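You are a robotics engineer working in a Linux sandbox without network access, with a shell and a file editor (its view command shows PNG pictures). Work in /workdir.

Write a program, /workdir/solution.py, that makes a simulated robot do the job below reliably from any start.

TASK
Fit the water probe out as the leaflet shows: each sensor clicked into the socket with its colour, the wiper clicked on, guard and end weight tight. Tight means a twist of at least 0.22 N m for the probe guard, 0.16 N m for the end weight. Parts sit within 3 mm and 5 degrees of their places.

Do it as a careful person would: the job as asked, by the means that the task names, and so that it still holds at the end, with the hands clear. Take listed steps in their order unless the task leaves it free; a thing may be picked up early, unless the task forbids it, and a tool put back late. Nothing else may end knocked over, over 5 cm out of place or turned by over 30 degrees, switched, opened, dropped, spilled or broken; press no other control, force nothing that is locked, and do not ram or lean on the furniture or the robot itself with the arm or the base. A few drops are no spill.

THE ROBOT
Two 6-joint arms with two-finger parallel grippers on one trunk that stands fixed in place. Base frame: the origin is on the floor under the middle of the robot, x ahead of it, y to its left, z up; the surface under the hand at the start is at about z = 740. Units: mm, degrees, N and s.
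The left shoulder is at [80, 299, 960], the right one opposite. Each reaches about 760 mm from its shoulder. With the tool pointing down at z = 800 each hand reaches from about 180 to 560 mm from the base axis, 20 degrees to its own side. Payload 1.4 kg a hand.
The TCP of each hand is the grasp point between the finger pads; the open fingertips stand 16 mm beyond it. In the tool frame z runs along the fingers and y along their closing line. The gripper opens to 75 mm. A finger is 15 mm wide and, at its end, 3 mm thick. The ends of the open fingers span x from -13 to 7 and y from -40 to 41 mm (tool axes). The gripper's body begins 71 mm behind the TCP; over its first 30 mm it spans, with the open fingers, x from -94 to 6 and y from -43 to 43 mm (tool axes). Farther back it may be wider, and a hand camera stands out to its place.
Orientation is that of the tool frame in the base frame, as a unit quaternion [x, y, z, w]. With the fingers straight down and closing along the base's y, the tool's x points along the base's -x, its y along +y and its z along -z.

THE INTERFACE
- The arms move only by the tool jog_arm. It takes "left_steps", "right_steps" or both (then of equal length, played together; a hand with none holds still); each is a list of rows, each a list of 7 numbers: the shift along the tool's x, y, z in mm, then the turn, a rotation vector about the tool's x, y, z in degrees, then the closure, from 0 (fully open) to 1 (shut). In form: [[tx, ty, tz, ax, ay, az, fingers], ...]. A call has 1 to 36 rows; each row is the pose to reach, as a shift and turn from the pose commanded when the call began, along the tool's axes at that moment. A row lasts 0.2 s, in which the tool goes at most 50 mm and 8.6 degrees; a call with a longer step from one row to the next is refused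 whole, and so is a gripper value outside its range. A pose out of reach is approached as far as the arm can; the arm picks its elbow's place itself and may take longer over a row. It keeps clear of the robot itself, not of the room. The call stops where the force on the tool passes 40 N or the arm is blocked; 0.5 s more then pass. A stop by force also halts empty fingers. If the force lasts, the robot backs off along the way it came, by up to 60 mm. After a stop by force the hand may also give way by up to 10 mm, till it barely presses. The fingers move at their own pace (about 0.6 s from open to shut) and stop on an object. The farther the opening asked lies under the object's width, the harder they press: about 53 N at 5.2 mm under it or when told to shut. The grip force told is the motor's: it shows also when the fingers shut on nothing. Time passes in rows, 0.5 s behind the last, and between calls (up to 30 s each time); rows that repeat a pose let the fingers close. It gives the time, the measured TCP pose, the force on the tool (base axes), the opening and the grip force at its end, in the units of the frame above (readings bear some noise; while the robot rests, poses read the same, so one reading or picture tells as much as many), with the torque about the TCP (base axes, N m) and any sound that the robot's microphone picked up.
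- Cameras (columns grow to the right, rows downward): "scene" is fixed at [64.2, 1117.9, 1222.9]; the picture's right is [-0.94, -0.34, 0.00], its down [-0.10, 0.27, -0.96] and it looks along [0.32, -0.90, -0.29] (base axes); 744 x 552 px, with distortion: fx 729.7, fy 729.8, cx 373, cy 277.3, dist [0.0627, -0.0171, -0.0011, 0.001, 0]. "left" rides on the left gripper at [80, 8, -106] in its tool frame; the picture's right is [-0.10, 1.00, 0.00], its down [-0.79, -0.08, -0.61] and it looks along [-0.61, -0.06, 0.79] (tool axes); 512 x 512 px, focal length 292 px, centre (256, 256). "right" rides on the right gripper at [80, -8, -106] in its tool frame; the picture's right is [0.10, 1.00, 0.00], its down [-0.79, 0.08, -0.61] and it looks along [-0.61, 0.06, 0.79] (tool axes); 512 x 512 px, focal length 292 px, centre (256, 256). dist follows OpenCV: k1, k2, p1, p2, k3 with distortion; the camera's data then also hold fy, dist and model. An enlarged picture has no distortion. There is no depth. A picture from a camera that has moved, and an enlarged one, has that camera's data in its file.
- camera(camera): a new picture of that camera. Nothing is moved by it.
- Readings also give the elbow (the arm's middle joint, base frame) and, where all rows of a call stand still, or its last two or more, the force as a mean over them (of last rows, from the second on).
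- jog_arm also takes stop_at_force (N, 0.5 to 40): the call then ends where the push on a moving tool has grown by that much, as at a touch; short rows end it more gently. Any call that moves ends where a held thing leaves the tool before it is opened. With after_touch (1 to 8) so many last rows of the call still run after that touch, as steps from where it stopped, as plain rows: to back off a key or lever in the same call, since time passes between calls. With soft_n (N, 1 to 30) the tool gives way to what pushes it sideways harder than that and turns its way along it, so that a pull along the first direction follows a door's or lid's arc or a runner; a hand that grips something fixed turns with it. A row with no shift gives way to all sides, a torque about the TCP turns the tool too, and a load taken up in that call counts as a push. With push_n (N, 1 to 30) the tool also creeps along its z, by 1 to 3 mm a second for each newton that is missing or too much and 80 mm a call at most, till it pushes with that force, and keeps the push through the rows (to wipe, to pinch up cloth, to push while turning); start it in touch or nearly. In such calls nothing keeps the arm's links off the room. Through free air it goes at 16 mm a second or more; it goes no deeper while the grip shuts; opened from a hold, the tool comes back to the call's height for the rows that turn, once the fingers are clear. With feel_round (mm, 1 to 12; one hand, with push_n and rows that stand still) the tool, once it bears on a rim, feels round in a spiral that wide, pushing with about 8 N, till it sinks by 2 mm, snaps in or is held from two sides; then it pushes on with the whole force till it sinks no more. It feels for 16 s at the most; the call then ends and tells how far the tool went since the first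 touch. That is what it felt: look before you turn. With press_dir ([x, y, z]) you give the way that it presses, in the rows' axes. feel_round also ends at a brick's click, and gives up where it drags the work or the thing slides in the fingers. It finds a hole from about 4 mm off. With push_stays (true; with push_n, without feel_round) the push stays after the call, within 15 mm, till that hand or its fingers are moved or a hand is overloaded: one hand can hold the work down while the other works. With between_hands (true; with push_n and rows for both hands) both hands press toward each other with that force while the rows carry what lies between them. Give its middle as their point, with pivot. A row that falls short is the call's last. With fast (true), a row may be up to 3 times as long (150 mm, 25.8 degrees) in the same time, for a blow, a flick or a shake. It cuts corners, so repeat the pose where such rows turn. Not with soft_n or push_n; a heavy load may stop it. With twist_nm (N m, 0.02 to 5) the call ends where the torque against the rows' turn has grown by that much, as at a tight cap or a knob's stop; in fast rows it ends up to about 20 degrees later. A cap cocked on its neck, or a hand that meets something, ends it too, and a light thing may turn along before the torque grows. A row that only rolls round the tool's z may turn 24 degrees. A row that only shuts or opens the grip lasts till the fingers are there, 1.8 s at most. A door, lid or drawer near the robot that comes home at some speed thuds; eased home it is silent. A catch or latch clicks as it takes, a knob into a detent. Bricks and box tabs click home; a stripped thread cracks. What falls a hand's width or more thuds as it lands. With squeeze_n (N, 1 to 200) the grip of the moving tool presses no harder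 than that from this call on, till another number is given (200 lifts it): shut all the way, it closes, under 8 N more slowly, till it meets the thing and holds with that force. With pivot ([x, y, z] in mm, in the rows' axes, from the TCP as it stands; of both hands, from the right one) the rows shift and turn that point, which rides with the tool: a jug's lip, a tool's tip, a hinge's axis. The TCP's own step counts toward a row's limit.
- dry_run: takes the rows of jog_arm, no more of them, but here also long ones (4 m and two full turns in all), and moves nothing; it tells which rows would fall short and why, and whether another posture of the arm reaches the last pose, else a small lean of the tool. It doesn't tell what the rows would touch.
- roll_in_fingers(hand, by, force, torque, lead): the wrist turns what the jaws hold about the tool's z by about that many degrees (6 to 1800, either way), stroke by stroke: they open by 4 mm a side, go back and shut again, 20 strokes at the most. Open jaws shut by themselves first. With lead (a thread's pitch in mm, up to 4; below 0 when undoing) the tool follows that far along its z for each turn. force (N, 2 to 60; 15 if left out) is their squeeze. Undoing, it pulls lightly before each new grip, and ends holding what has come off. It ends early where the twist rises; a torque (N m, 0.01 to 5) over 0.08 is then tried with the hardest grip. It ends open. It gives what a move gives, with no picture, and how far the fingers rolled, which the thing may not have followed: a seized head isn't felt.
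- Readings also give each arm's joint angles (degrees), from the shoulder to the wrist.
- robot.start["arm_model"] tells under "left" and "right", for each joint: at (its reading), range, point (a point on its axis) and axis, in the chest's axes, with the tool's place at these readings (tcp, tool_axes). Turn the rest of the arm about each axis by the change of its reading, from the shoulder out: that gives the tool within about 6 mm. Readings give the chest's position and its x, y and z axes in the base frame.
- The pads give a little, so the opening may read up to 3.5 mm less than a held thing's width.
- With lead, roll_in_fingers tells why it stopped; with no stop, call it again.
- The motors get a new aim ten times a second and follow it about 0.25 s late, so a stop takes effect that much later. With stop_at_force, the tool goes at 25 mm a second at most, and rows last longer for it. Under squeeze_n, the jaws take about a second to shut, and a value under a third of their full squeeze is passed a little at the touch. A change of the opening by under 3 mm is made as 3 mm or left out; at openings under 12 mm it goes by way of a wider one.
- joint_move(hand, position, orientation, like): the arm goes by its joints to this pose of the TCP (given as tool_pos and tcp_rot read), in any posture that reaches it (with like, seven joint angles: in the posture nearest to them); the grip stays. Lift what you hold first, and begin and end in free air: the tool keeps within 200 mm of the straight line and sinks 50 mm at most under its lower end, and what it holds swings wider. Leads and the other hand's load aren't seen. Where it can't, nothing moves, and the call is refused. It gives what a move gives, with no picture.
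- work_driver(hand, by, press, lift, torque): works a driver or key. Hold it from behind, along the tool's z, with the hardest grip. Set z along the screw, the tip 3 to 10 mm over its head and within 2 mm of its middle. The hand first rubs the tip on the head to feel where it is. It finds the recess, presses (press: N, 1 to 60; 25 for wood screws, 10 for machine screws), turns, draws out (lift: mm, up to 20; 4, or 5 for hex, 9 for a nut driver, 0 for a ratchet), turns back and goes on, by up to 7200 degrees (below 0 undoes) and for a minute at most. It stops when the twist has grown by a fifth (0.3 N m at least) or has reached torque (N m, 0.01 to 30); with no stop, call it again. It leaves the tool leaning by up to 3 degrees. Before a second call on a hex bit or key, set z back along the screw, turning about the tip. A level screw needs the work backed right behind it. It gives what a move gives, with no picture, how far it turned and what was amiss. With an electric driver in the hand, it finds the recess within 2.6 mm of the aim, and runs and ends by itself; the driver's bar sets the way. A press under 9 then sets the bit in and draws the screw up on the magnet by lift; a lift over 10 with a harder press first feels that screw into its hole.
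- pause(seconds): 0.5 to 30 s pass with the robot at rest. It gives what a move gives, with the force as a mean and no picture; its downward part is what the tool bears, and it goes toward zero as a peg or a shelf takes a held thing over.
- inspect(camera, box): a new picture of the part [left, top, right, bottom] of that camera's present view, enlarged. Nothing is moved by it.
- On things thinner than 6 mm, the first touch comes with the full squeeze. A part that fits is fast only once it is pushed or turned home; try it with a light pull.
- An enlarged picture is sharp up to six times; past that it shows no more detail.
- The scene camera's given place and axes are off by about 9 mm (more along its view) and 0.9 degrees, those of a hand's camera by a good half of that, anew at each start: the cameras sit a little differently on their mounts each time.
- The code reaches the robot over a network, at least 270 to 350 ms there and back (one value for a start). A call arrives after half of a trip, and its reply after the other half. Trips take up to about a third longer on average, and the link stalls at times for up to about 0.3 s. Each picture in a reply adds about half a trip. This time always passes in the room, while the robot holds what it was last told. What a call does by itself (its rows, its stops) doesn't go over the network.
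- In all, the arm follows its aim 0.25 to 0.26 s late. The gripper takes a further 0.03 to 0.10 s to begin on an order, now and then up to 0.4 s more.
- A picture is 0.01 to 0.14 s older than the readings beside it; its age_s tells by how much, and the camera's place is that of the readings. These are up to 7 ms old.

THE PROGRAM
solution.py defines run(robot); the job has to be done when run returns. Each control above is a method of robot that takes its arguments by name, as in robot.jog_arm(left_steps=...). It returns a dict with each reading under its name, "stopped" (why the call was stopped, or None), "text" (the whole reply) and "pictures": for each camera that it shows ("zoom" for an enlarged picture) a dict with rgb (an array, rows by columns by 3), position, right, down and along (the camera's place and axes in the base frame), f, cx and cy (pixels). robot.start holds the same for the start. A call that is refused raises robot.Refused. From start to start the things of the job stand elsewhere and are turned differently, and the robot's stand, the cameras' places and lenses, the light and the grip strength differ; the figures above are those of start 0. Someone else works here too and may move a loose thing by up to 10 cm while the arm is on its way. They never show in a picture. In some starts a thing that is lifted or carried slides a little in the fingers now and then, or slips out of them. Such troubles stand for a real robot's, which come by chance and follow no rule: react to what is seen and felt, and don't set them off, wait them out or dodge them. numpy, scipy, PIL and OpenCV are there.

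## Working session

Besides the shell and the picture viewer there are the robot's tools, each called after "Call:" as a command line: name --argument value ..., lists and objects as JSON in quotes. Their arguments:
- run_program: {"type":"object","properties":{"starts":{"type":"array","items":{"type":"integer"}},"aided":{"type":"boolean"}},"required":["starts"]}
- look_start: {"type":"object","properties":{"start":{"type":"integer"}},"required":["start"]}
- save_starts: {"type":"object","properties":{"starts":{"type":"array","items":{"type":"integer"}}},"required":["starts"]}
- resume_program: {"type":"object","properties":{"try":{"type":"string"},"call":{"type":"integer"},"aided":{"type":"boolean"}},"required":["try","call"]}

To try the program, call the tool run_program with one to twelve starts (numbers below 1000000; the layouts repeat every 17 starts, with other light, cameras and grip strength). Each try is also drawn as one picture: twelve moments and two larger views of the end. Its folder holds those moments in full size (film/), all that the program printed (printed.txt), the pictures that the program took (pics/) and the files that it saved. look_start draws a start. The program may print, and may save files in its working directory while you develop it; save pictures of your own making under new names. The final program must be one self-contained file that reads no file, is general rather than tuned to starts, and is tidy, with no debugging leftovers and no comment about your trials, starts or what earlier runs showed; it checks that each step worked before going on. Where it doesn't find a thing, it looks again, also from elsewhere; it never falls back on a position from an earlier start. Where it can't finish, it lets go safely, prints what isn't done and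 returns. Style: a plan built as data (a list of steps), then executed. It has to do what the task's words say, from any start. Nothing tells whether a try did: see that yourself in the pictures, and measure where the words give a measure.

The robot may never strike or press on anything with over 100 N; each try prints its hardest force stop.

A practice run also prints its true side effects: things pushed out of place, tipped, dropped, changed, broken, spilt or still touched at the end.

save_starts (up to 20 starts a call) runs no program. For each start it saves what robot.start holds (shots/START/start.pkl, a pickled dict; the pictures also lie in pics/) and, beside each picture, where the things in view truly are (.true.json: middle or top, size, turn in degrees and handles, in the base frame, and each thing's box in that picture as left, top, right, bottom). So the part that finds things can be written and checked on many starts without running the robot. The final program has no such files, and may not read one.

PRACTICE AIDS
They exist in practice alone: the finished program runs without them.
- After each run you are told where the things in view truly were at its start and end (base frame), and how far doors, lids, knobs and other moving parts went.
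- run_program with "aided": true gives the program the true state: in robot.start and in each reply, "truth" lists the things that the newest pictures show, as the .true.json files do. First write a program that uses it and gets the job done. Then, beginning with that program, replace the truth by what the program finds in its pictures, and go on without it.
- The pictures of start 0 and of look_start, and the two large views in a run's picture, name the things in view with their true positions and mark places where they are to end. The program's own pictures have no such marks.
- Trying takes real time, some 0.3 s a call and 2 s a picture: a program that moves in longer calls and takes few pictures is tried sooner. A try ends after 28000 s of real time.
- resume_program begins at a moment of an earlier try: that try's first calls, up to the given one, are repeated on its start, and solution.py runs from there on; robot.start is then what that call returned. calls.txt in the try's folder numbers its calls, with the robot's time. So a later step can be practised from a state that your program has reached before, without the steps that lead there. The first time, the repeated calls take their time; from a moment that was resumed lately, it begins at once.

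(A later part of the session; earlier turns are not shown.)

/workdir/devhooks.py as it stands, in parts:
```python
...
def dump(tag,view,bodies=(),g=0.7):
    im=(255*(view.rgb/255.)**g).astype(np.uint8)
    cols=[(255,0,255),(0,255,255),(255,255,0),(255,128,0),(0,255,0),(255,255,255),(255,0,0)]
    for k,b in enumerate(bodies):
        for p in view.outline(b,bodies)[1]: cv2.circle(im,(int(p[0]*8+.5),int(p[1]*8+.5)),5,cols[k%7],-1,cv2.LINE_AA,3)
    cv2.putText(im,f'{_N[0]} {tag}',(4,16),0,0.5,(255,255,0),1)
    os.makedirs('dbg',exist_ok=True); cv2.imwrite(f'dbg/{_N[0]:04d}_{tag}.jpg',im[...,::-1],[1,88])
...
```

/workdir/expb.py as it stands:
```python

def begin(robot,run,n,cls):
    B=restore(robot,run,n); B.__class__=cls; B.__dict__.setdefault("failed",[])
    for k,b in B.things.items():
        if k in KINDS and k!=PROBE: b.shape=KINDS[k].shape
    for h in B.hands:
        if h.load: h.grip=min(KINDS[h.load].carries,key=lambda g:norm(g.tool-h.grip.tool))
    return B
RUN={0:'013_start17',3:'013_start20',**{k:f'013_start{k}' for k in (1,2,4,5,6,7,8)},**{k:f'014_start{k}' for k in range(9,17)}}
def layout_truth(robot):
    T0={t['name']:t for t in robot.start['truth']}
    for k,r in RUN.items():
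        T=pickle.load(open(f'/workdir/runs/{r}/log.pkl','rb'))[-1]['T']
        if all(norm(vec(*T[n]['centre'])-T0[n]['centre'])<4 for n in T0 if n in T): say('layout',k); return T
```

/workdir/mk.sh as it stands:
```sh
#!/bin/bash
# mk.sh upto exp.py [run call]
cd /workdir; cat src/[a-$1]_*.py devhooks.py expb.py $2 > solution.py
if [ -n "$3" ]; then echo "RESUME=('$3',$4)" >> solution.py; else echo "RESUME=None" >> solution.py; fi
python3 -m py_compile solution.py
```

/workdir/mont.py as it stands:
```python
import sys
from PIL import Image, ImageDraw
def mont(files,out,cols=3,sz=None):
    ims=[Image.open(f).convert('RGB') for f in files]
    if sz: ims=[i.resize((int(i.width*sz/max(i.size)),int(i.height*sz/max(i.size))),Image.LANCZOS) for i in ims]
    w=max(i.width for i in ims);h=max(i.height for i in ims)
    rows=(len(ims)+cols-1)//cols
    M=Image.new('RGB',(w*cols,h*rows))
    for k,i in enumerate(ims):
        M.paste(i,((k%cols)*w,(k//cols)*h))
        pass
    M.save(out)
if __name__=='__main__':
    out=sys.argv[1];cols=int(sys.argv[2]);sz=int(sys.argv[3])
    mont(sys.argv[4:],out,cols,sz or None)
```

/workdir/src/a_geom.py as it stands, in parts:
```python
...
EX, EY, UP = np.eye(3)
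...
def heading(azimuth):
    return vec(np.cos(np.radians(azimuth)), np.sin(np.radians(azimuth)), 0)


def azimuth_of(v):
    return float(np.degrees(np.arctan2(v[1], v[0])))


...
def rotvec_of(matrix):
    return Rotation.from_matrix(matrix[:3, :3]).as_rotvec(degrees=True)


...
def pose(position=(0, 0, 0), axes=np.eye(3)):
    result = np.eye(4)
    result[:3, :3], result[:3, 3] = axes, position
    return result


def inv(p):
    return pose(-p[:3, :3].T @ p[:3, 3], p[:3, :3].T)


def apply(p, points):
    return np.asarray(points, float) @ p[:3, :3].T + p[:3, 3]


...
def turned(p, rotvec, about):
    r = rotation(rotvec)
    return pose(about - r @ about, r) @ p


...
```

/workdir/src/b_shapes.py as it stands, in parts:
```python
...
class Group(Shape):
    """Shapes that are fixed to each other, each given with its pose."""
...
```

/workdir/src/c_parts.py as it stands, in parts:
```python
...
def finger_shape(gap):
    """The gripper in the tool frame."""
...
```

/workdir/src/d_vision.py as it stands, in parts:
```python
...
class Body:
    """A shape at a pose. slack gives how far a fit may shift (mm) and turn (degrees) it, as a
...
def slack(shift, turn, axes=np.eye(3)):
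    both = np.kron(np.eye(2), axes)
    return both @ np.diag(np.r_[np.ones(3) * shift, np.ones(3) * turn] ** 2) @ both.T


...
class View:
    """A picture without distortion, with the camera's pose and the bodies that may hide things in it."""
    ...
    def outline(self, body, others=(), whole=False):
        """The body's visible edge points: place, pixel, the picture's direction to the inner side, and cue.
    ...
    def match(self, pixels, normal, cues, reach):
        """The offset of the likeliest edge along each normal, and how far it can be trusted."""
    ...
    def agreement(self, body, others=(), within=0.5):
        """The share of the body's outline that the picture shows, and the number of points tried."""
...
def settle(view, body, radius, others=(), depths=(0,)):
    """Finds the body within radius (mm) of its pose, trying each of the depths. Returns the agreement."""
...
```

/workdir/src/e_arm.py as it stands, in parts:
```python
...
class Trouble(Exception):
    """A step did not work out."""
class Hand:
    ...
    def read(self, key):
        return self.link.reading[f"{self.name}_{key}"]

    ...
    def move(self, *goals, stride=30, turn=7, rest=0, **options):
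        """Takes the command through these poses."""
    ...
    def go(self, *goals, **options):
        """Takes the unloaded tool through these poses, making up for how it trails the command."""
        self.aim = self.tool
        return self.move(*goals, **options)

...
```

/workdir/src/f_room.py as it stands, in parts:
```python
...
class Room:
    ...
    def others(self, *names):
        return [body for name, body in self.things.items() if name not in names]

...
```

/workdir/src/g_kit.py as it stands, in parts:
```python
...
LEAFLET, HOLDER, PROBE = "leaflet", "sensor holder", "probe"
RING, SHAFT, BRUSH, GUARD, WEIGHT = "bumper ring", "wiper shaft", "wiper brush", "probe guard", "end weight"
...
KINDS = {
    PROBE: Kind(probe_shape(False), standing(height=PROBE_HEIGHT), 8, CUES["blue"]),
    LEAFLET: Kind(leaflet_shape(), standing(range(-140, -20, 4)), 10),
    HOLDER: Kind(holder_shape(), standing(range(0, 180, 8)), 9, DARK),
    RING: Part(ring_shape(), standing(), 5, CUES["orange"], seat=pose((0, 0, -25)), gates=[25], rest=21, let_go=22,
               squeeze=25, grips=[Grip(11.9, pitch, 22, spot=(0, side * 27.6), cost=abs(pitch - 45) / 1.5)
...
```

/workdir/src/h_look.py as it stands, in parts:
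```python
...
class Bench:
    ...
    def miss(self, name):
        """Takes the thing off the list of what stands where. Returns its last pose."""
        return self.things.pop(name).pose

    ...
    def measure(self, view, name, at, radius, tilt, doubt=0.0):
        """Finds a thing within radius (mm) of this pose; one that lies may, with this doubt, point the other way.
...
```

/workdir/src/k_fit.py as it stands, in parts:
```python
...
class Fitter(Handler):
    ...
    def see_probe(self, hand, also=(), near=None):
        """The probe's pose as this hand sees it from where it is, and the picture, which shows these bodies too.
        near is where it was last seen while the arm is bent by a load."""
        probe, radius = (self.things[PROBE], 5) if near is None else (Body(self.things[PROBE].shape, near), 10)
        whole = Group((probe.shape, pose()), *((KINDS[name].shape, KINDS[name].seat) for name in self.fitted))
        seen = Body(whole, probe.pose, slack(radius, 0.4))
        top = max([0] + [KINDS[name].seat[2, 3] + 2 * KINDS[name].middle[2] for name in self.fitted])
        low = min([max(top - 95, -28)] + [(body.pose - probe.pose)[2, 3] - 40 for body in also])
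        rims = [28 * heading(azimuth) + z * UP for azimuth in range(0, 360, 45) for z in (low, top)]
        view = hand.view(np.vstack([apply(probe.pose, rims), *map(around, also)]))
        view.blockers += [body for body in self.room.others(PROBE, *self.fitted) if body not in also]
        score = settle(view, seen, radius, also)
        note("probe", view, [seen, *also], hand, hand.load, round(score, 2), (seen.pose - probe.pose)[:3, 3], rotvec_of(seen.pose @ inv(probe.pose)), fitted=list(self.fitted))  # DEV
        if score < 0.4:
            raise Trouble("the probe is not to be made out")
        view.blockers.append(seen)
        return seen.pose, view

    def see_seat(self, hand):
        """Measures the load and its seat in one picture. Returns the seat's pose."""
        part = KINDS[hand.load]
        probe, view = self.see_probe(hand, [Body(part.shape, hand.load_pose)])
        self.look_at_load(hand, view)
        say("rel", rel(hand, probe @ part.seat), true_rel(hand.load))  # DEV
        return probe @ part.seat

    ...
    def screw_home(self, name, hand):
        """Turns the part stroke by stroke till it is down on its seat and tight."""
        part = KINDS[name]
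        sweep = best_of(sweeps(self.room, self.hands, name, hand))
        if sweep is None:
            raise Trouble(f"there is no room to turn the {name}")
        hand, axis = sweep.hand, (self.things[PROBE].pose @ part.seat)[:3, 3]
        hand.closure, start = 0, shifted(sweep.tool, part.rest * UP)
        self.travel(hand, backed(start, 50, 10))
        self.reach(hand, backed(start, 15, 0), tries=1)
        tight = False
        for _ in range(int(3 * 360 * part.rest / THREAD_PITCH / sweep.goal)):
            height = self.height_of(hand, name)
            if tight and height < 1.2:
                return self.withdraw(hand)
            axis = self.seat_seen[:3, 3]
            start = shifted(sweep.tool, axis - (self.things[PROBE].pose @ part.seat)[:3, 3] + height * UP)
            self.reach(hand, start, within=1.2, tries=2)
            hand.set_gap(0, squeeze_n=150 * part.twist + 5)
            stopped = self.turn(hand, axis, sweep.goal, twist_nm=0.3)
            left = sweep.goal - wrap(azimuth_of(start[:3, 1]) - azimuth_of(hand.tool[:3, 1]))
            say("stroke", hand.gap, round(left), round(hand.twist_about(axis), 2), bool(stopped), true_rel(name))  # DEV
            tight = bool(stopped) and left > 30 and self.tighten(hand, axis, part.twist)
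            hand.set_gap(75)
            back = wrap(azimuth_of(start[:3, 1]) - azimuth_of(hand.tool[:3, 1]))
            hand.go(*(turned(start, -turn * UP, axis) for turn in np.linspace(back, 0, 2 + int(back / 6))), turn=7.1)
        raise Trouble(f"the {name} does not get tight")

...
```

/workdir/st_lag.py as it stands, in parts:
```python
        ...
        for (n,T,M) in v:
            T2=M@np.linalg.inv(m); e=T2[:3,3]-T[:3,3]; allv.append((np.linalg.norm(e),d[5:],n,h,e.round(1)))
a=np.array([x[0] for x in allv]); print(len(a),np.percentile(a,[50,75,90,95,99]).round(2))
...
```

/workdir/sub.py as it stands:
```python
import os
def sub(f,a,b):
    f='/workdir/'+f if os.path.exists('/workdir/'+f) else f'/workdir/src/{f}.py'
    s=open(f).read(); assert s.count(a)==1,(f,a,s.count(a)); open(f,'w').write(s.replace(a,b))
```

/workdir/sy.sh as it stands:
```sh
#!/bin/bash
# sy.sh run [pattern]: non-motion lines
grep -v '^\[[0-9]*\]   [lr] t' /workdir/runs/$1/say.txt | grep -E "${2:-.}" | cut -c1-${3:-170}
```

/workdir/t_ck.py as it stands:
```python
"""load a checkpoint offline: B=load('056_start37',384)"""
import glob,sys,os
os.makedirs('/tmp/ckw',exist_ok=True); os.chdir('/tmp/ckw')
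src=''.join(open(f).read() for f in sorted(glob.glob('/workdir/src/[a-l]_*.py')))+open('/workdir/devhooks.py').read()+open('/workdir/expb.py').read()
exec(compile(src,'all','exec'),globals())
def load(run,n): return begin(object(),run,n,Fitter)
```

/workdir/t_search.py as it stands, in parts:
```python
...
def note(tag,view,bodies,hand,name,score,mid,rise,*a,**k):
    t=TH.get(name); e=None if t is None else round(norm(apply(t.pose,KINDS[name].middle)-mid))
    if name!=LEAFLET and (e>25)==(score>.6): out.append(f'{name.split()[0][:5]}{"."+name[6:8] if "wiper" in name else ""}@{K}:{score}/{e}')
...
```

```bash
cd /workdir && python3 - <<'EOF'
from sub import sub
s=open('src/k_fit.py').read()
a=s.index('        probe, radius = (self.things[PROBE], 5)'); b=s.index('    def see_seat')
s=s[:a]+'''        at = self.things[PROBE].pose if near is None else near
        whole = Group((self.things[PROBE].shape, pose()), *((KINDS[name].shape, KINDS[name].seat) for name in self.fitted))
        top = max([0] + [KINDS[name].seat[2, 3] + 2 * KINDS[name].middle[2] for name in self.fitted])
        low = min([max(top - 95, -28)] + [(body.pose - at)[2, 3] - 40 for body in also])
        rims = [28 * heading(azimuth) + z * UP for azimuth in range(0, 360, 45) for z in (low, top)]
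        for radius, enough in ((6 if near is None else 10, 0.55), (14, 0.45)):
            seen = Body(whole, at, slack(radius, 0.4))
            view = hand.view(np.vstack([apply(at, rims), *map(around, also)]))
            view.blockers += [body for body in self.room.others(PROBE, *self.fitted) if body not in also]
            score = settle(view, seen, radius, also)
            note("probe", view, [seen, *also], hand, hand.load, round(score, 2), (seen.pose - at)[:3, 3], rotvec_of(seen.pose @ inv(at)), fitted=list(self.fitted))  # DEV
            if score > enough:
                view.blockers.append(seen)
                return seen.pose, view
        raise Trouble("the probe is not to be made out")

'''+s[b:]
open('src/k_fit.py','w').write(s)
sub('k_fit','''            hand.go(*(turned(start, -turn * UP, axis) for turn in np.linspace(back, 0, 2 + int(back / 6))), turn=7.1)''','''            way_back = [turned(start, -turn * UP, axis) for turn in np.linspace(back, 0, 2 + int(back / 6))]
            hand.go(*way_back, turn=7.1, rest=1)''')
EOF
./mk.sh l exp0.py; cat exp0.py | head -5
```

```text
(no output)
```

Call:
run_program --starts '[37,38,39,40,41,42]' --aided true

```text
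start 37: the program ran to its end; ended at 799 s after 540 calls; force stops 0; side effects: none; picture: runs/057_start37/film.png
truly, at the start (base frame, mm): bumper ring middle [357.0, -27.0, 745.0], turned -64.0 degrees; green oxygen sensor middle [531.0, 250.0, 783.0], turned -112.0 degrees; blue acidity sensor middle [517.0, 217.0, 783.0], turned -112.0 degrees; yellow turbidity sensor middle [504.0, 184.0, 783.0], turned -112.0 degrees; red conductivity sensor middle [490.0, 150.0, 783.0], turned -112.0 degrees; wiper shaft middle [477.0, 117.0, 795.0], turned -112.0 degrees; wiper brush middle [460.0, 74.0, 780.0], turned -112.0 degrees; probe guard middle [627.0, -101.0, 769.0], turned 145.0 degrees; end weight middle [450.0, -197.0, 750.0], turned -59.0 degrees; silicone bung middle [470.0, 515.0, 753.0], turned -90.0 degrees; filter funnel middle [540.0, 575.0, 779.0], turned -90.0 degrees; funnel lid middle [535.0, 455.0, 753.0], turned -90.0 degrees; suction flask middle [505.0, 697.0, 795.0], turned -90.0 degrees; sensor holder middle [496.0, 163.0, 765.0], turned -112.0 degrees
truly, at the end (base frame, mm): bumper ring middle [510.0, -40.0, 830.0], turned -76.0 degrees; green oxygen sensor middle [522.0, -52.0, 877.0], turned -146.0 degrees; blue acidity sensor middle [498.0, -29.0, 877.0], turned -148.0 degrees; yellow turbidity sensor middle [522.0, -29.0, 877.0], turned -168.0 degrees; red conductivity sensor middle [498.0, -52.0, 877.0], turned -114.0 degrees; wiper shaft middle [510.0, -40.0, 889.0], turned -164.0 degrees; wiper brush middle [510.0, -47.0, 931.0], turned -92.0 degrees; probe guard middle [627.0, -101.0, 769.0], turned 145.0 degrees; end weight middle [450.0, -197.0, 750.0], turned -59.0 degrees; silicone bung middle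 [470.0, 515.0, 753.0], turned -90.0 degrees
Trying again: the probe guard cannot be reached.
Trying again: neither hand can take the probe guard.
Trying again: neither hand can take the probe guard.
Trying again: neither hand can take the probe guard.
Trying again: neither hand can take the probe guard.
Stopped: neither hand can take the probe guard.
Not done: probe guard, end weight.

start 38: the program ran to its end; ended at 972 s after 592 calls; force stops 0; side effects: none; picture: runs/057_start38/film.png
truly, at the start (base frame, mm): bumper ring middle [523.0, -282.0, 745.0], turned 63.0 degrees; green oxygen sensor middle [500.0, 262.0, 783.0], turned -103.0 degrees; blue acidity sensor middle [492.0, 227.0, 783.0], turned -103.0 degrees; yellow turbidity sensor middle [484.0, 192.0, 783.0], turned -103.0 degrees; red conductivity sensor middle [476.0, 157.0, 783.0], turned -103.0 degrees; wiper shaft middle [468.0, 122.0, 795.0], turned -103.0 degrees; wiper brush middle [457.0, 76.0, 780.0], turned -103.0 degrees; probe guard middle [540.0, -150.0, 769.0], turned 82.0 degrees; end weight middle [657.0, -3.0, 750.0], turned 26.0 degrees; funnel lid middle [585.0, 555.0, 753.0], turned -90.0 degrees
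truly, at the end (base frame, mm): bumper ring middle [560.0, 59.0, 830.0], turned 99.0 degrees; green oxygen sensor middle [572.0, 48.0, 877.0], turned -124.0 degrees; blue acidity sensor middle [548.0, 71.0, 877.0], turned -139.0 degrees; yellow turbidity sensor middle [572.0, 71.0, 877.0], turned -163.0 degrees; red conductivity sensor middle [548.0, 48.0, 877.0], turned -102.0 degrees; wiper shaft middle [560.0, 60.0, 889.0], turned -76.0 degrees; wiper brush middle [560.0, 53.0, 931.0], turned -91.0 degrees; probe guard middle [560.0, 60.0, 902.0], turned -137.0 degrees; end weight middle [560.0, 60.0, 971.0], turned 29.0 degrees
Trying again: the probe is not to be made out.
The probe is fitted out.

start 39: the program ran to its end; ended at 1018 s after 618 calls; force stops 0; side effects: none; picture: runs/057_start39/film.png
truly, at the start (base frame, mm): bumper ring middle [458.0, -236.0, 745.0], turned -123.0 degrees; green oxygen sensor middle [442.0, 296.0, 783.0], turned -103.0 degrees; blue acidity sensor middle [433.0, 261.0, 783.0], turned -103.0 degrees; yellow turbidity sensor middle [425.0, 226.0, 783.0], turned -103.0 degrees; red conductivity sensor middle [417.0, 191.0, 783.0], turned -103.0 degrees; wiper shaft middle [408.0, 156.0, 795.0], turned -103.0 degrees; wiper brush middle [398.0, 110.0, 780.0], turned -103.0 degrees; probe guard middle [618.0, 14.0, 769.0], turned 42.0 degrees; end weight middle [491.0, -87.0, 750.0], turned -93.0 degrees; sensor holder middle [420.0, 204.0, 765.0], turned -103.0 degrees; funnel lid middle [535.0, 605.0, 753.0], turned -90.0 degrees
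truly, at the end (base frame, mm): bumper ring middle [509.0, 110.0, 830.0], turned -95.0 degrees; green oxygen sensor middle [522.0, 98.0, 877.0], turned -130.0 degrees; blue acidity sensor middle [498.0, 121.0, 877.0], turned -147.0 degrees; yellow turbidity sensor middle [522.0, 121.0, 877.0], turned -169.0 degrees; red conductivity sensor middle [498.0, 98.0, 877.0], turned -101.0 degrees; wiper shaft middle [510.0, 110.0, 889.0], turned -76.0 degrees; wiper brush middle [510.0, 103.0, 931.0], turned -90.0 degrees; probe guard middle [510.0, 110.0, 902.0], turned -96.0 degrees; end weight middle [510.0, 110.0, 971.0], turned -73.0 degrees
The probe is fitted out.

start 40: the program ran to its end; ended at 1030 s after 610 calls; force stops 0; side effects: none; picture: runs/057_start40/film.png
truly, at the start (base frame, mm): bumper ring middle [664.0, 9.0, 745.0], turned 36.0 degrees; green oxygen sensor middle [432.0, 258.0, 783.0], turned -77.0 degrees; blue acidity sensor middle [440.0, 223.0, 783.0], turned -77.0 degrees; yellow turbidity sensor middle [448.0, 188.0, 783.0], turned -77.0 degrees; red conductivity sensor middle [456.0, 153.0, 783.0], turned -77.0 degrees; wiper shaft middle [464.0, 117.0, 795.0], turned -77.0 degrees; wiper brush middle [474.0, 72.0, 780.0], turned -77.0 degrees; probe guard middle [489.0, -191.0, 769.0], turned -167.0 degrees; end weight middle [525.0, -362.0, 750.0], turned -115.0 degrees; silicone bung middle [520.0, 515.0, 753.0], turned -90.0 degrees; sensor holder middle [453.0, 166.0, 765.0], turned -77.0 degrees; funnel lid middle [585.0, 455.0, 753.0], turned -90.0 degrees; filter funnel middle [590.0, 575.0, 779.0], turned -90.0 degrees; suction flask middle [555.0, 697.0, 795.0], turned -90.0 degrees
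truly, at the end (base frame, mm): bumper ring middle [560.0, -40.0, 830.0], turned 20.0 degrees; green oxygen sensor middle [572.0, -52.0, 877.0], turned -108.0 degrees; blue acidity sensor middle [548.0, -29.0, 877.0], turned -113.0 degrees; yellow turbidity sensor middle [572.0, -29.0, 877.0], turned -132.0 degrees; red conductivity sensor middle [548.0, -52.0, 877.0], turned -77.0 degrees; wiper shaft middle [560.0, -40.0, 889.0], turned -124.0 degrees; wiper brush middle [560.0, -47.0, 931.0], turned -88.0 degrees; probe guard middle [560.0, -40.0, 902.0], turned -171.0 degrees; end weight middle [560.0, -40.0, 971.0], turned -74.0 degrees
The probe is fitted out.

start 41: the program ran to its end; ended at 955 s after 534 calls; force stops 0; side effects: none; picture: runs/057_start41/film.png
truly, at the start (base frame, mm): bumper ring middle [423.0, -287.0, 745.0], turned 90.0 degrees; green oxygen sensor middle [511.0, 294.0, 783.0], turned -108.0 degrees; blue acidity sensor middle [500.0, 260.0, 783.0], turned -108.0 degrees; yellow turbidity sensor middle [488.0, 226.0, 783.0], turned -108.0 degrees; red conductivity sensor middle [477.0, 192.0, 783.0], turned -108.0 degrees; wiper shaft middle [466.0, 157.0, 795.0], turned -108.0 degrees; wiper brush middle [451.0, 113.0, 780.0], turned -108.0 degrees; probe guard middle [592.0, -256.0, 769.0], turned 77.0 degrees; end weight middle [380.0, -189.0, 750.0], turned -82.0 degrees; silicone bung middle [470.0, 565.0, 753.0], turned -90.0 degrees; funnel lid middle [535.0, 505.0, 753.0], turned -90.0 degrees; filter funnel middle [540.0, 625.0, 779.0], turned -90.0 degrees; sensor holder middle [481.0, 205.0, 765.0], turned -108.0 degrees; suction flask middle [505.0, 748.0, 795.0], turned -90.0 degrees
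truly, at the end (base frame, mm): bumper ring middle [509.0, 10.0, 830.0], turned 117.0 degrees; green oxygen sensor middle [522.0, -2.0, 877.0], turned -142.0 degrees; blue acidity sensor middle [498.0, 22.0, 877.0], turned -148.0 degrees; yellow turbidity sensor middle [522.0, 22.0, 877.0], turned -174.0 degrees; red conductivity sensor middle [498.0, -2.0, 877.0], turned -114.0 degrees; wiper shaft middle [510.0, 10.0, 889.0], turned -87.0 degrees; wiper brush middle [510.0, 3.0, 931.0], turned -92.0 degrees; probe guard middle [510.0, 10.0, 902.0], turned -131.0 degrees; end weight middle [510.0, 10.0, 971.0], turned -62.0 degrees; silicone bung middle [470.0, 565.0, 753.0], turned -90.0 degrees
The probe is fitted out.

start 42: the program ran to its end; ended at 1047 s after 632 calls; force stops 0; side effects: none; picture: runs/057_start42/film.png
truly, at the start (base frame, mm): bumper ring middle [401.0, 19.0, 745.0], turned -25.0 degrees; green oxygen sensor middle [421.0, 316.0, 783.0], turned -94.0 degrees; blue acidity sensor middle [419.0, 280.0, 783.0], turned -94.0 degrees; yellow turbidity sensor middle [416.0, 244.0, 783.0], turned -94.0 degrees; red conductivity sensor middle [414.0, 208.0, 783.0], turned -94.0 degrees; wiper shaft middle [411.0, 172.0, 795.0], turned -94.0 degrees; wiper brush middle [408.0, 126.0, 780.0], turned -94.0 degrees; probe guard middle [360.0, -226.0, 769.0], turned 165.0 degrees; end weight middle [560.0, -245.0, 750.0], turned 71.0 degrees; sensor holder middle [415.0, 222.0, 765.0], turned -94.0 degrees; probe leaflet middle [704.0, 75.0, 873.0], turned -84.0 degrees
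truly, at the end (base frame, mm): bumper ring middle [510.0, 10.0, 830.0], turned -39.0 degrees; green oxygen sensor middle [522.0, -2.0, 877.0], turned -136.0 degrees; blue acidity sensor middle [498.0, 21.0, 877.0], turned -96.0 degrees; yellow turbidity sensor middle [522.0, 21.0, 877.0], turned -153.0 degrees; red conductivity sensor middle [498.0, -2.0, 877.0], turned -98.0 degrees; wiper shaft middle [510.0, 10.0, 889.0], turned -75.0 degrees; wiper brush middle [510.0, 3.0, 931.0], turned -91.0 degrees; probe guard middle [510.0, 10.0, 902.0], turned -149.0 degrees; end weight middle [510.0, 10.0, 971.0], turned 101.0 degrees; silicone bung middle [470.0, 565.0, 753.0], turned -90.0 degrees
The probe is fitted out.
```

```bash
cd /workdir && ./sy.sh 057_start37 'STEP probe|choice probe|TROUBLE|look probe' 200 | tail -22; echo; ./sy.sh 057_start38 'TROUBLE' 200; n=$(grep TROUBLE runs/057_start38/say.txt | head -1 | sed -E 's/\[([0-9]+)\].*/\1/'); awk -F'[][]' -v n=$n '$2>=n-6 && $2<=n' runs/057_start38/say.txt | cut -c1-190; ls runs/057_start37/ck | tr '\n' ' '
```

```text
[332] STEP probe guard 64 483.9
[366] choice probe guard right 14 8 True
[368] look probe guard 0.65 [553.15 -55.47 763.67] [-115.32   84.34   -5.33] [   0.29   -0.2  -179.1 ] ('T', 627, -101, 740, 145, 90)
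[368] TROUBLE the probe guard cannot be reached ('T', 627, -101, 740, 145, 90)
[368] STEP probe guard 72 544.1
[402] TROUBLE neither hand can take the probe guard ('T', 627, -101, 740, 145, 90)
[402] STEP probe guard 74 598.8
[436] TROUBLE neither hand can take the probe guard ('T', 627, -101, 740, 145, 90)
[436] STEP probe guard 77 648.0
[470] TROUBLE neither hand can take the probe guard ('T', 627, -101, 740, 145, 90)
[470] STEP probe guard 79 696.6
[504] TROUBLE neither hand can take the probe guard ('T', 627, -101, 740, 145, 90)
[504] STEP probe guard 82 745.9
[538] TROUBLE neither hand can take the probe guard ('T', 627, -101, 740, 145, 90)

[539] TROUBLE the probe is not to be made out ('T', 560, 60, 964, 22, 0)
[533]   r t829.4 [559.49  52.57 990.66] n4 err [-0.32  0.57  0.95] [ 0.27 -0.5  -0.28] F[13.7, 3.8, 1.1] T[0.06, -0.04, 0.03] gap 75.0/0.1  
[533] reach 1 [-0.32  0.57  0.95]
[534]   r t831.4 [556.79  52.97 991.34] n2 err [-3.02  0.97  1.64] [ 0.32  0.42 -0.04] F[10.7, 2.3, 4.2] T[-0.12, 0.03, 0.0] gap 55.1/29.3 {'squeeze_n': 29.0} 
[535]   r t835.5 [548.45  59.06 990.94] n16 err [-4.44 -2.44  1.85] [ 0.25 -0.01 -1.27] F[-14.0, -12.8, 0.8] T[0.73, -0.27, 0.06] gap 55.1/28.6 {'twist_nm': 0.3} 
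[535] stroke 55.1 -1 0.2 False ('T', 560, 60, 964, 22, 0)
[536]   r t837.3 [547.95  58.96 990.85] n2 err [-4.94 -2.54  1.75] [ 0.29 -0.18 -1.37] F[2.3, 3.2, 0.6] T[0.0, -0.02, -0.03] gap 75.0/0.0  
[537]   r t842.4 [566.96  55.52 995.16] n21 err [7.15 3.51 5.45] [ 0.28 -1.46  0.83] F[-8.6, -3.5, -0.1] T[0.01, -0.05, -0.04] gap 75.0/0.1  
[538] probe None 0.4 [ 5.79 -0.9  -2.23] [-0.02 -0.05 -0.  ]
[539] probe None 0.18 [ 3.95  1.92 -6.83] [-0.03 -0.14  0.  ]
[539] TROUBLE the probe is not to be made out ('T', 560, 60, 964, 22, 0)
[539] CHECKPOINT 539 end weight
[539] STEP end weight 85 842.4
116.pkl 159.pkl 197.pkl 231.pkl 289.pkl 332.pkl 368.pkl 402.pkl 436.pkl 470.pkl 504.pkl 54.pkl 78.pkl 
```

```bash
cd /workdir && python3 st_lag.py 057 | head -5; python3 mont.py /tmp/m.png 3 500 runs/057_start37/dbg/0368_look* runs/057_start38/dbg/0538_probe* runs/057_start38/dbg/0539_probe*; ./sy.sh 057_start37 'confirm probe guard' 200
```

```text
1230 [0.43 0.66 1.02 1.24 1.74]
('057_start38', 539, 'right', array([-1.6, -1.9, -5.7]))
('057_start38', 538, 'right', array([-0.5, -1. , -3.5]))
('057_start41', 326, 'right', array([-0.3,  2.3, -0.4]))
('057_start41', 320, 'right', array([ 0.1,  2.2, -0.6]))
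[39] confirm probe guard 0.92 [ 621. -105.  765.] -4 ('T', 627, -101, 740, 145, 90)
```

View /tmp/m.png

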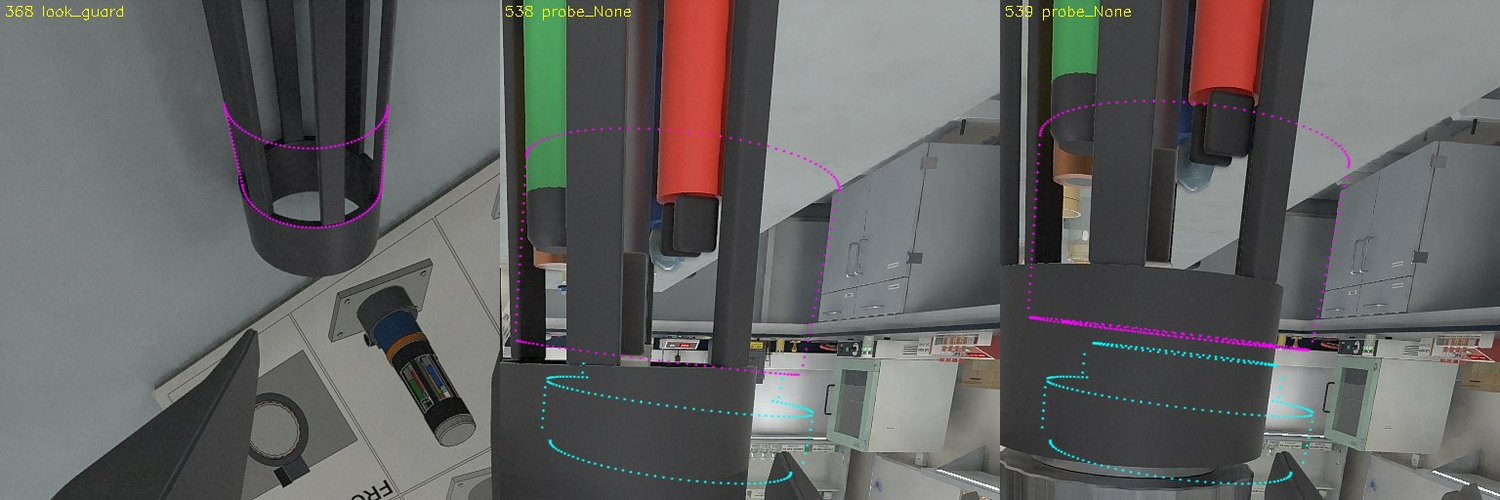

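```bash
cd /workdir && python3 - <<'EOF'
from sub import sub
sub('st_lag.py',"e.round(1)))","e.round(1),R.from_matrix((T2@np.linalg.inv(T))[:3,:3]).as_rotvec(degrees=True).round(1)))")
EOF
python3 st_lag.py 057 056 | head -6; python3 - <<'EOF'
import pickle
C=pickle.load(open('/workdir/runs/057_start38/calls.pkl','rb'))
for c in C:
    if 526<=c['n']<=541 and 'right_tool_pos' in c['reply']: r=c['reply']; print(c['n'],r['t'],r['right_tool_pos'],r['right_joint angles'],r['right_wrist_force'],[l for l in r['text'].split('\n') if 'allow' in l or not l.startswith(('left','right','chest','t:'))])
EOF
./sy.sh 057_start38 'offsets' | tail -1;  ./sy.sh 057_start38 'stroke' | tail -12
```

```text
2540 [0.43 0.67 1.02 1.24 1.77]
('056_start38', 536, 'right', array([-1.2, -1.4, -6.6]), array([-0.3,  0.9, -0. ]))
('057_start38', 539, 'right', array([-1.6, -1.9, -5.7]), array([-0.5,  0.9, -0.1]))
('057_start38', 538, 'right', array([-0.5, -1. , -3.5]), array([-0.2,  0.2, -0. ]))
('056_start38', 454, 'right', array([ 0.4, -1.9, -2. ]), array([ 0.1, -0.1, -0.1]))
('057_start41', 326, 'right', array([-0.3,  2.3, -0.4]), array([-0.1,  0.1, -0. ]))
526 813.2 [559.4, 56.9, 994.2] [23.3, 55.7, 0.0, 40.7, 35.9, 29.4, -41.2] [11.5, 3.3, 1.6] ["right joints allow a turn about the tool's z of: [20.0, -70.0]"]
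527 815.2 [560.0, 57.7, 996.8] [23.3, 55.5, 0.0, 40.8, 35.4, 29.5, -41.1] [-1.2, -0.8, -0.2] ["right joints allow a turn about the tool's z of: [20.0, -70.0]"]
528 819.2 [548.9, 64.8, 997.5] [49.2, 54.9, 0.0, 41.6, 36.0, 150.9, 39.8] [-0.3, 6.6, 4.8] ["right joints allow a turn about the tool's z of: [80.0, -20.0]"]
529 821.0 [548.7, 65.2, 997.9] [49.3, 55.0, 0.0, 41.5, 36.0, 151.2, 40.1] [-2.8, -3.8, -0.8] ["right joints allow a turn about the tool's z of: [80.0, -20.0]"]
530 826.0 [564.4, 59.4, 993.1] [23.3, 60.1, 0.0, 32.4, 40.8, 29.1, -42.2] [-11.3, -3.8, -1.9] ["right joints allow a turn about the tool's z of: [0.0, -70.0]"]
532 827.8 [562.2, 57.1, 997.0] [23.1, 59.4, 0.0, 32.8, 41.6, 28.9, -42.4] [12.6, 4.5, 1.6] ["right joints allow a turn about the tool's z of: [10.0, -70.0]"]
533 829.4 [562.6, 58.0, 999.5] [23.3, 56.2, 0.0, 39.1, 35.9, 29.5, -41.0] [13.7, 3.8, 1.1] ["right joints allow a turn about the tool's z of: [20.0, -70.0]"]
534 831.4 [559.9, 58.4, 1000.1] [23.3, 56.2, 0.0, 38.8, 36.6, 29.1, -40.5] [10.7, 2.3, 4.2] ["right joints allow a turn about the tool's z of: [20.0, -70.0]"]
535 835.5 [549.6, 64.8, 999.2] [49.2, 57.0, 0.0, 36.9, 39.8, 151.4, 40.8] [-14.0, -12.8, 0.8] ["right joints allow a turn about the tool's z of: [80.0, -10.0]"]
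536 837.3 [549.1, 64.7, 999.1] [49.2, 57.0, 0.0, 36.9, 40.1, 151.6, 41.3] [2.3, 3.2, 0.6] ["right joints allow a turn about the tool's z of: [80.0, -20.0]"]
537 842.4 [569.9, 60.9, 1004.0] [23.2, 63.7, 0.0, 23.4, 45.2, 29.1, -43.2] [-8.6, -3.5, -0.1] ["right joints allow a turn about the tool's z of: [0.0, -70.0]"]
540 849.9 [201.1, -462.0, 1086.1] [-47.4, -21.6, 0.0, 98.1, 77.0, 92.0, 0.1] [-1.8, 2.1, -4.9] ["right joints allow a turn about the tool's z of: [130.0, -130.0]"]
541 854.4 [201.2, -462.1, 1086.2] [-47.4, -21.6, 0.0, 98.1, 77.0, 91.9, 0.1] [-1.2, 0.3, -1.6] ["left joints allow a turn about the tool's z of: [170.0, -60.0]"]
[26] offsets [-0.09  0.47  0.27  1.12 -0.09  1.31 -0.01 -3.33] [555.06  60.3  850.  ] 89.75282657907262
[474] stroke 56.2 -1 0.12 False ('T', 560, 60, 836, -93, 0)
[481] stroke 57.4 68 -0.36 True ('T', 560, 60, 836, -132, 0)
[521] stroke 55.0 -1 0.18 False ('T', 560, 60, 965, -117, 0)
[528] stroke 55.2 -1 -0.03 False ('T', 560, 60, 965, 133, 0)
[535] stroke 55.1 -1 0.2 False ('T', 560, 60, 964, 22, 0)
[546] stroke 55.0 1 0.18 False ('T', 560, 60, 963, -87, 0)
[552] stroke 55.2 2 0.11 False ('T', 560, 60, 963, 164, 0)
[558] stroke 55.4 1 -0.13 False ('T', 560, 60, 962, 55, 0)
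[564] stroke 55.3 1 0.1 False ('T', 560, 60, 962, -54, 0)
[570] stroke 55.0 1 0.17 False ('T', 560, 60, 961, -162, 0)
[576] stroke 54.6 1 0.19 False ('T', 560, 60, 960, 89, 0)
[583] stroke 55.1 50 -0.13 True ('T', 560, 60, 960, 30, 0)
```

```bash
cd /workdir && cat >> t_ck.py <<'EOF'
def logged(run,n,tag=None):
    e=[e for e in pickle.load(open(f'/workdir/runs/{run}/log.pkl','rb')) if e['n']==n and tag in(None,e['tag'])][0]
    rgb=cv2.imdecode(e['jpg'],1)[...,::-1]; P=e['pose']
    v=View(dict(rgb=rgb,f=e['f'],cx=e['centre'][0]+.5,cy=e['centre'][1]+.5,position=P[:3,3],right=P[:3,0],down=P[:3,1],along=P[:3,2]))
    v.blockers=[Body(finger_shape(round(e['gap'])),e['tool'])]
    return v,e
EOF
cat > /tmp/t1.py <<'EOF'
exec(open('/workdir/t_ck.py').read())
B=load('057_start37',332); v,e=logged('057_start37',368)
at=B.things[GUARD].pose; kind=KINDS[GUARD]; v.blockers+=B.room.others(GUARD); print(at[:3,3],at[:3,2],v.eye,v.f)
radius=25;tilt=1.5
for turn in (-10,-5,0,5,10,170,175,180,185,190):
    body = Body(kind.shape, turned(at, turn * UP, apply(at, kind.middle)),slack((radius / 2, radius / 2, radius / 3), (tilt, tilt, 8)))
    settle(v, body, radius, depths=(-radius / 2, 0, radius / 2))
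    share, count = v.agreement(body)
    print(turn,round(share,2),round(count/len(v.outline(body,whole=True)[0]),2),apply(body.pose,kind.middle),azimuth_of(body.pose[:3,2]))
    if turn==0: dump('a',v,[body]); dump('b',v,[Body(kind.shape,at)])
EOF
python3 /tmp/t1.py; python3 mont.py /tmp/m.png 2 500 /tmp/ckw/dbg/0332_a.jpg /tmp/ckw/dbg/0332_b.jpg
```

```text
[ 668.47 -139.82  769.  ] [-0.81  0.58  0.  ] [534.29 -95.82 931.92] 464.7
-10 0.99 0.32 [ 624.24 -106.91  768.75] 144.93869583731643
-5 0.99 0.32 [ 624.22 -106.9   768.77] 144.94188280380257
0 0.99 0.32 [ 624.25 -106.91  768.74] 144.9370573457566
5 0.99 0.32 [ 624.21 -106.9   768.78] 144.95497032349544
10 0.99 0.32 [ 624.21 -106.92  768.77] 144.9643859032508
170 0.72 0.33 [ 624.55 -106.87  768.42] -35.231660167960946
175 0.7 0.33 [ 624.39 -106.92  768.6 ] -35.11149945214333
180 0.82 0.33 [ 623.7  -107.7   771.74] -34.001043878488595
185 0.8 0.33 [ 623.78 -107.79  771.56] -33.93214496088387
190 0.8 0.33 [ 623.55 -107.79  771.77] -33.810314183847524
```

View /tmp/m.png

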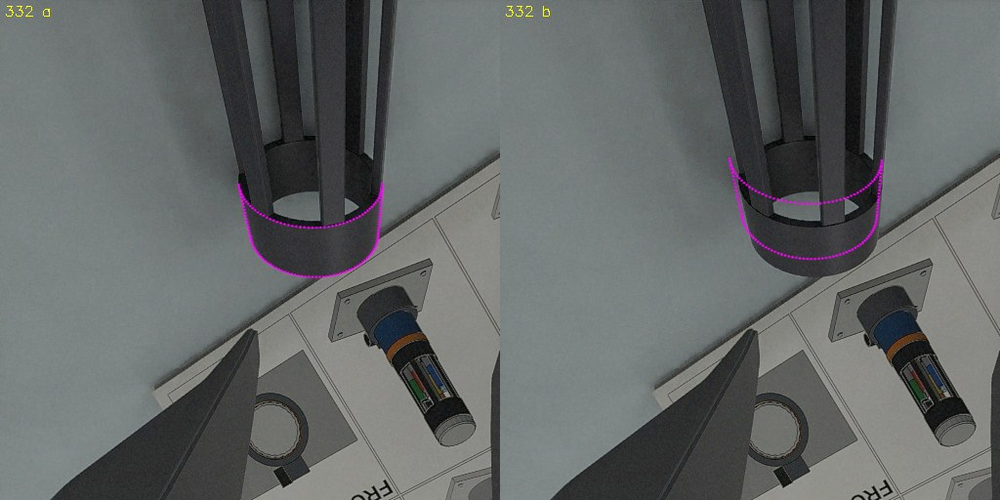

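```bash
cd /workdir && python3 - <<'EOF'
from sub import sub
sub('h_look','''    def measure(self, view, name, at, radius, tilt, doubt=0.0):
        """Finds a thing within radius (mm) of this pose; one that lies may, with this doubt, point the other way.
        Returns the agreement, which counts less where little of it shows, and the pose."""''','''    def measure(self, view, name, at, radius, tilt, doubt, enough):
        """Finds a thing within radius (mm) of this pose; one that lies may, with this doubt, point the other way.
        Returns the agreement, which counts less where the share of it that shows is under enough, and the pose."""''')
sub('h_look','min(1, 2 * shown)','min(1, shown / enough)')
sub('h_look','2.5 * kind.grain, 1, doubt=1)','2.5 * kind.grain, 1, doubt=1, enough=0.5)')
sub('j_handle','doubt=0.92 * (radius > 9))','doubt=0.92 * (radius > 9), enough=0.28)')
sub('j_handle','''        raise Trouble(f"neither hand can take the {name}")''','''        self.miss(name)
        raise Trouble(f"neither hand can take the {name}")''')
sub('k_fit','hand.go(*way_back, turn=7.1, rest=1)','hand.move(*way_back, turn=7.1, rest=1)')
EOF
./mk.sh l exp0.py; grep -h '\] look' runs/05[1-7]*/say.txt | python3 -c "
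import sys,re,numpy as np,collections
d=collections.defaultdict(list)
for l in sys.stdin:
    m=re.match(r'\[\d+\] look ([A-Za-z ]+) ([\d.]+) ',l)
    if m: d[m[1].split()[-1]].append(float(m[2]))
for k,v in d.items(): print(k,len(v),np.sort(v)[:12])"
```

```text
ring 58 [0.04 0.82 0.84 0.86 0.91 0.91 0.92 0.92 0.93 0.93 0.93 0.94]
sensor 226 [0.36 0.38 0.43 0.43 0.43 0.44 0.45 0.46 0.47 0.48 0.56 0.58]
shaft 52 [0.35 0.35 0.93 0.93 0.94 0.95 0.95 0.95 0.95 0.96 0.96 0.97]
brush 46 [0.79 0.83 0.84 0.84 0.84 0.85 0.86 0.88 0.89 0.9  0.91 0.91]
guard 70 [0.1  0.12 0.31 0.62 0.64 0.64 0.65 0.67 0.68 0.68 0.69 0.7 ]
weight 46 [0.   0.16 0.75 0.76 0.76 0.77 0.77 0.78 0.79 0.79 0.79 0.8 ]
```

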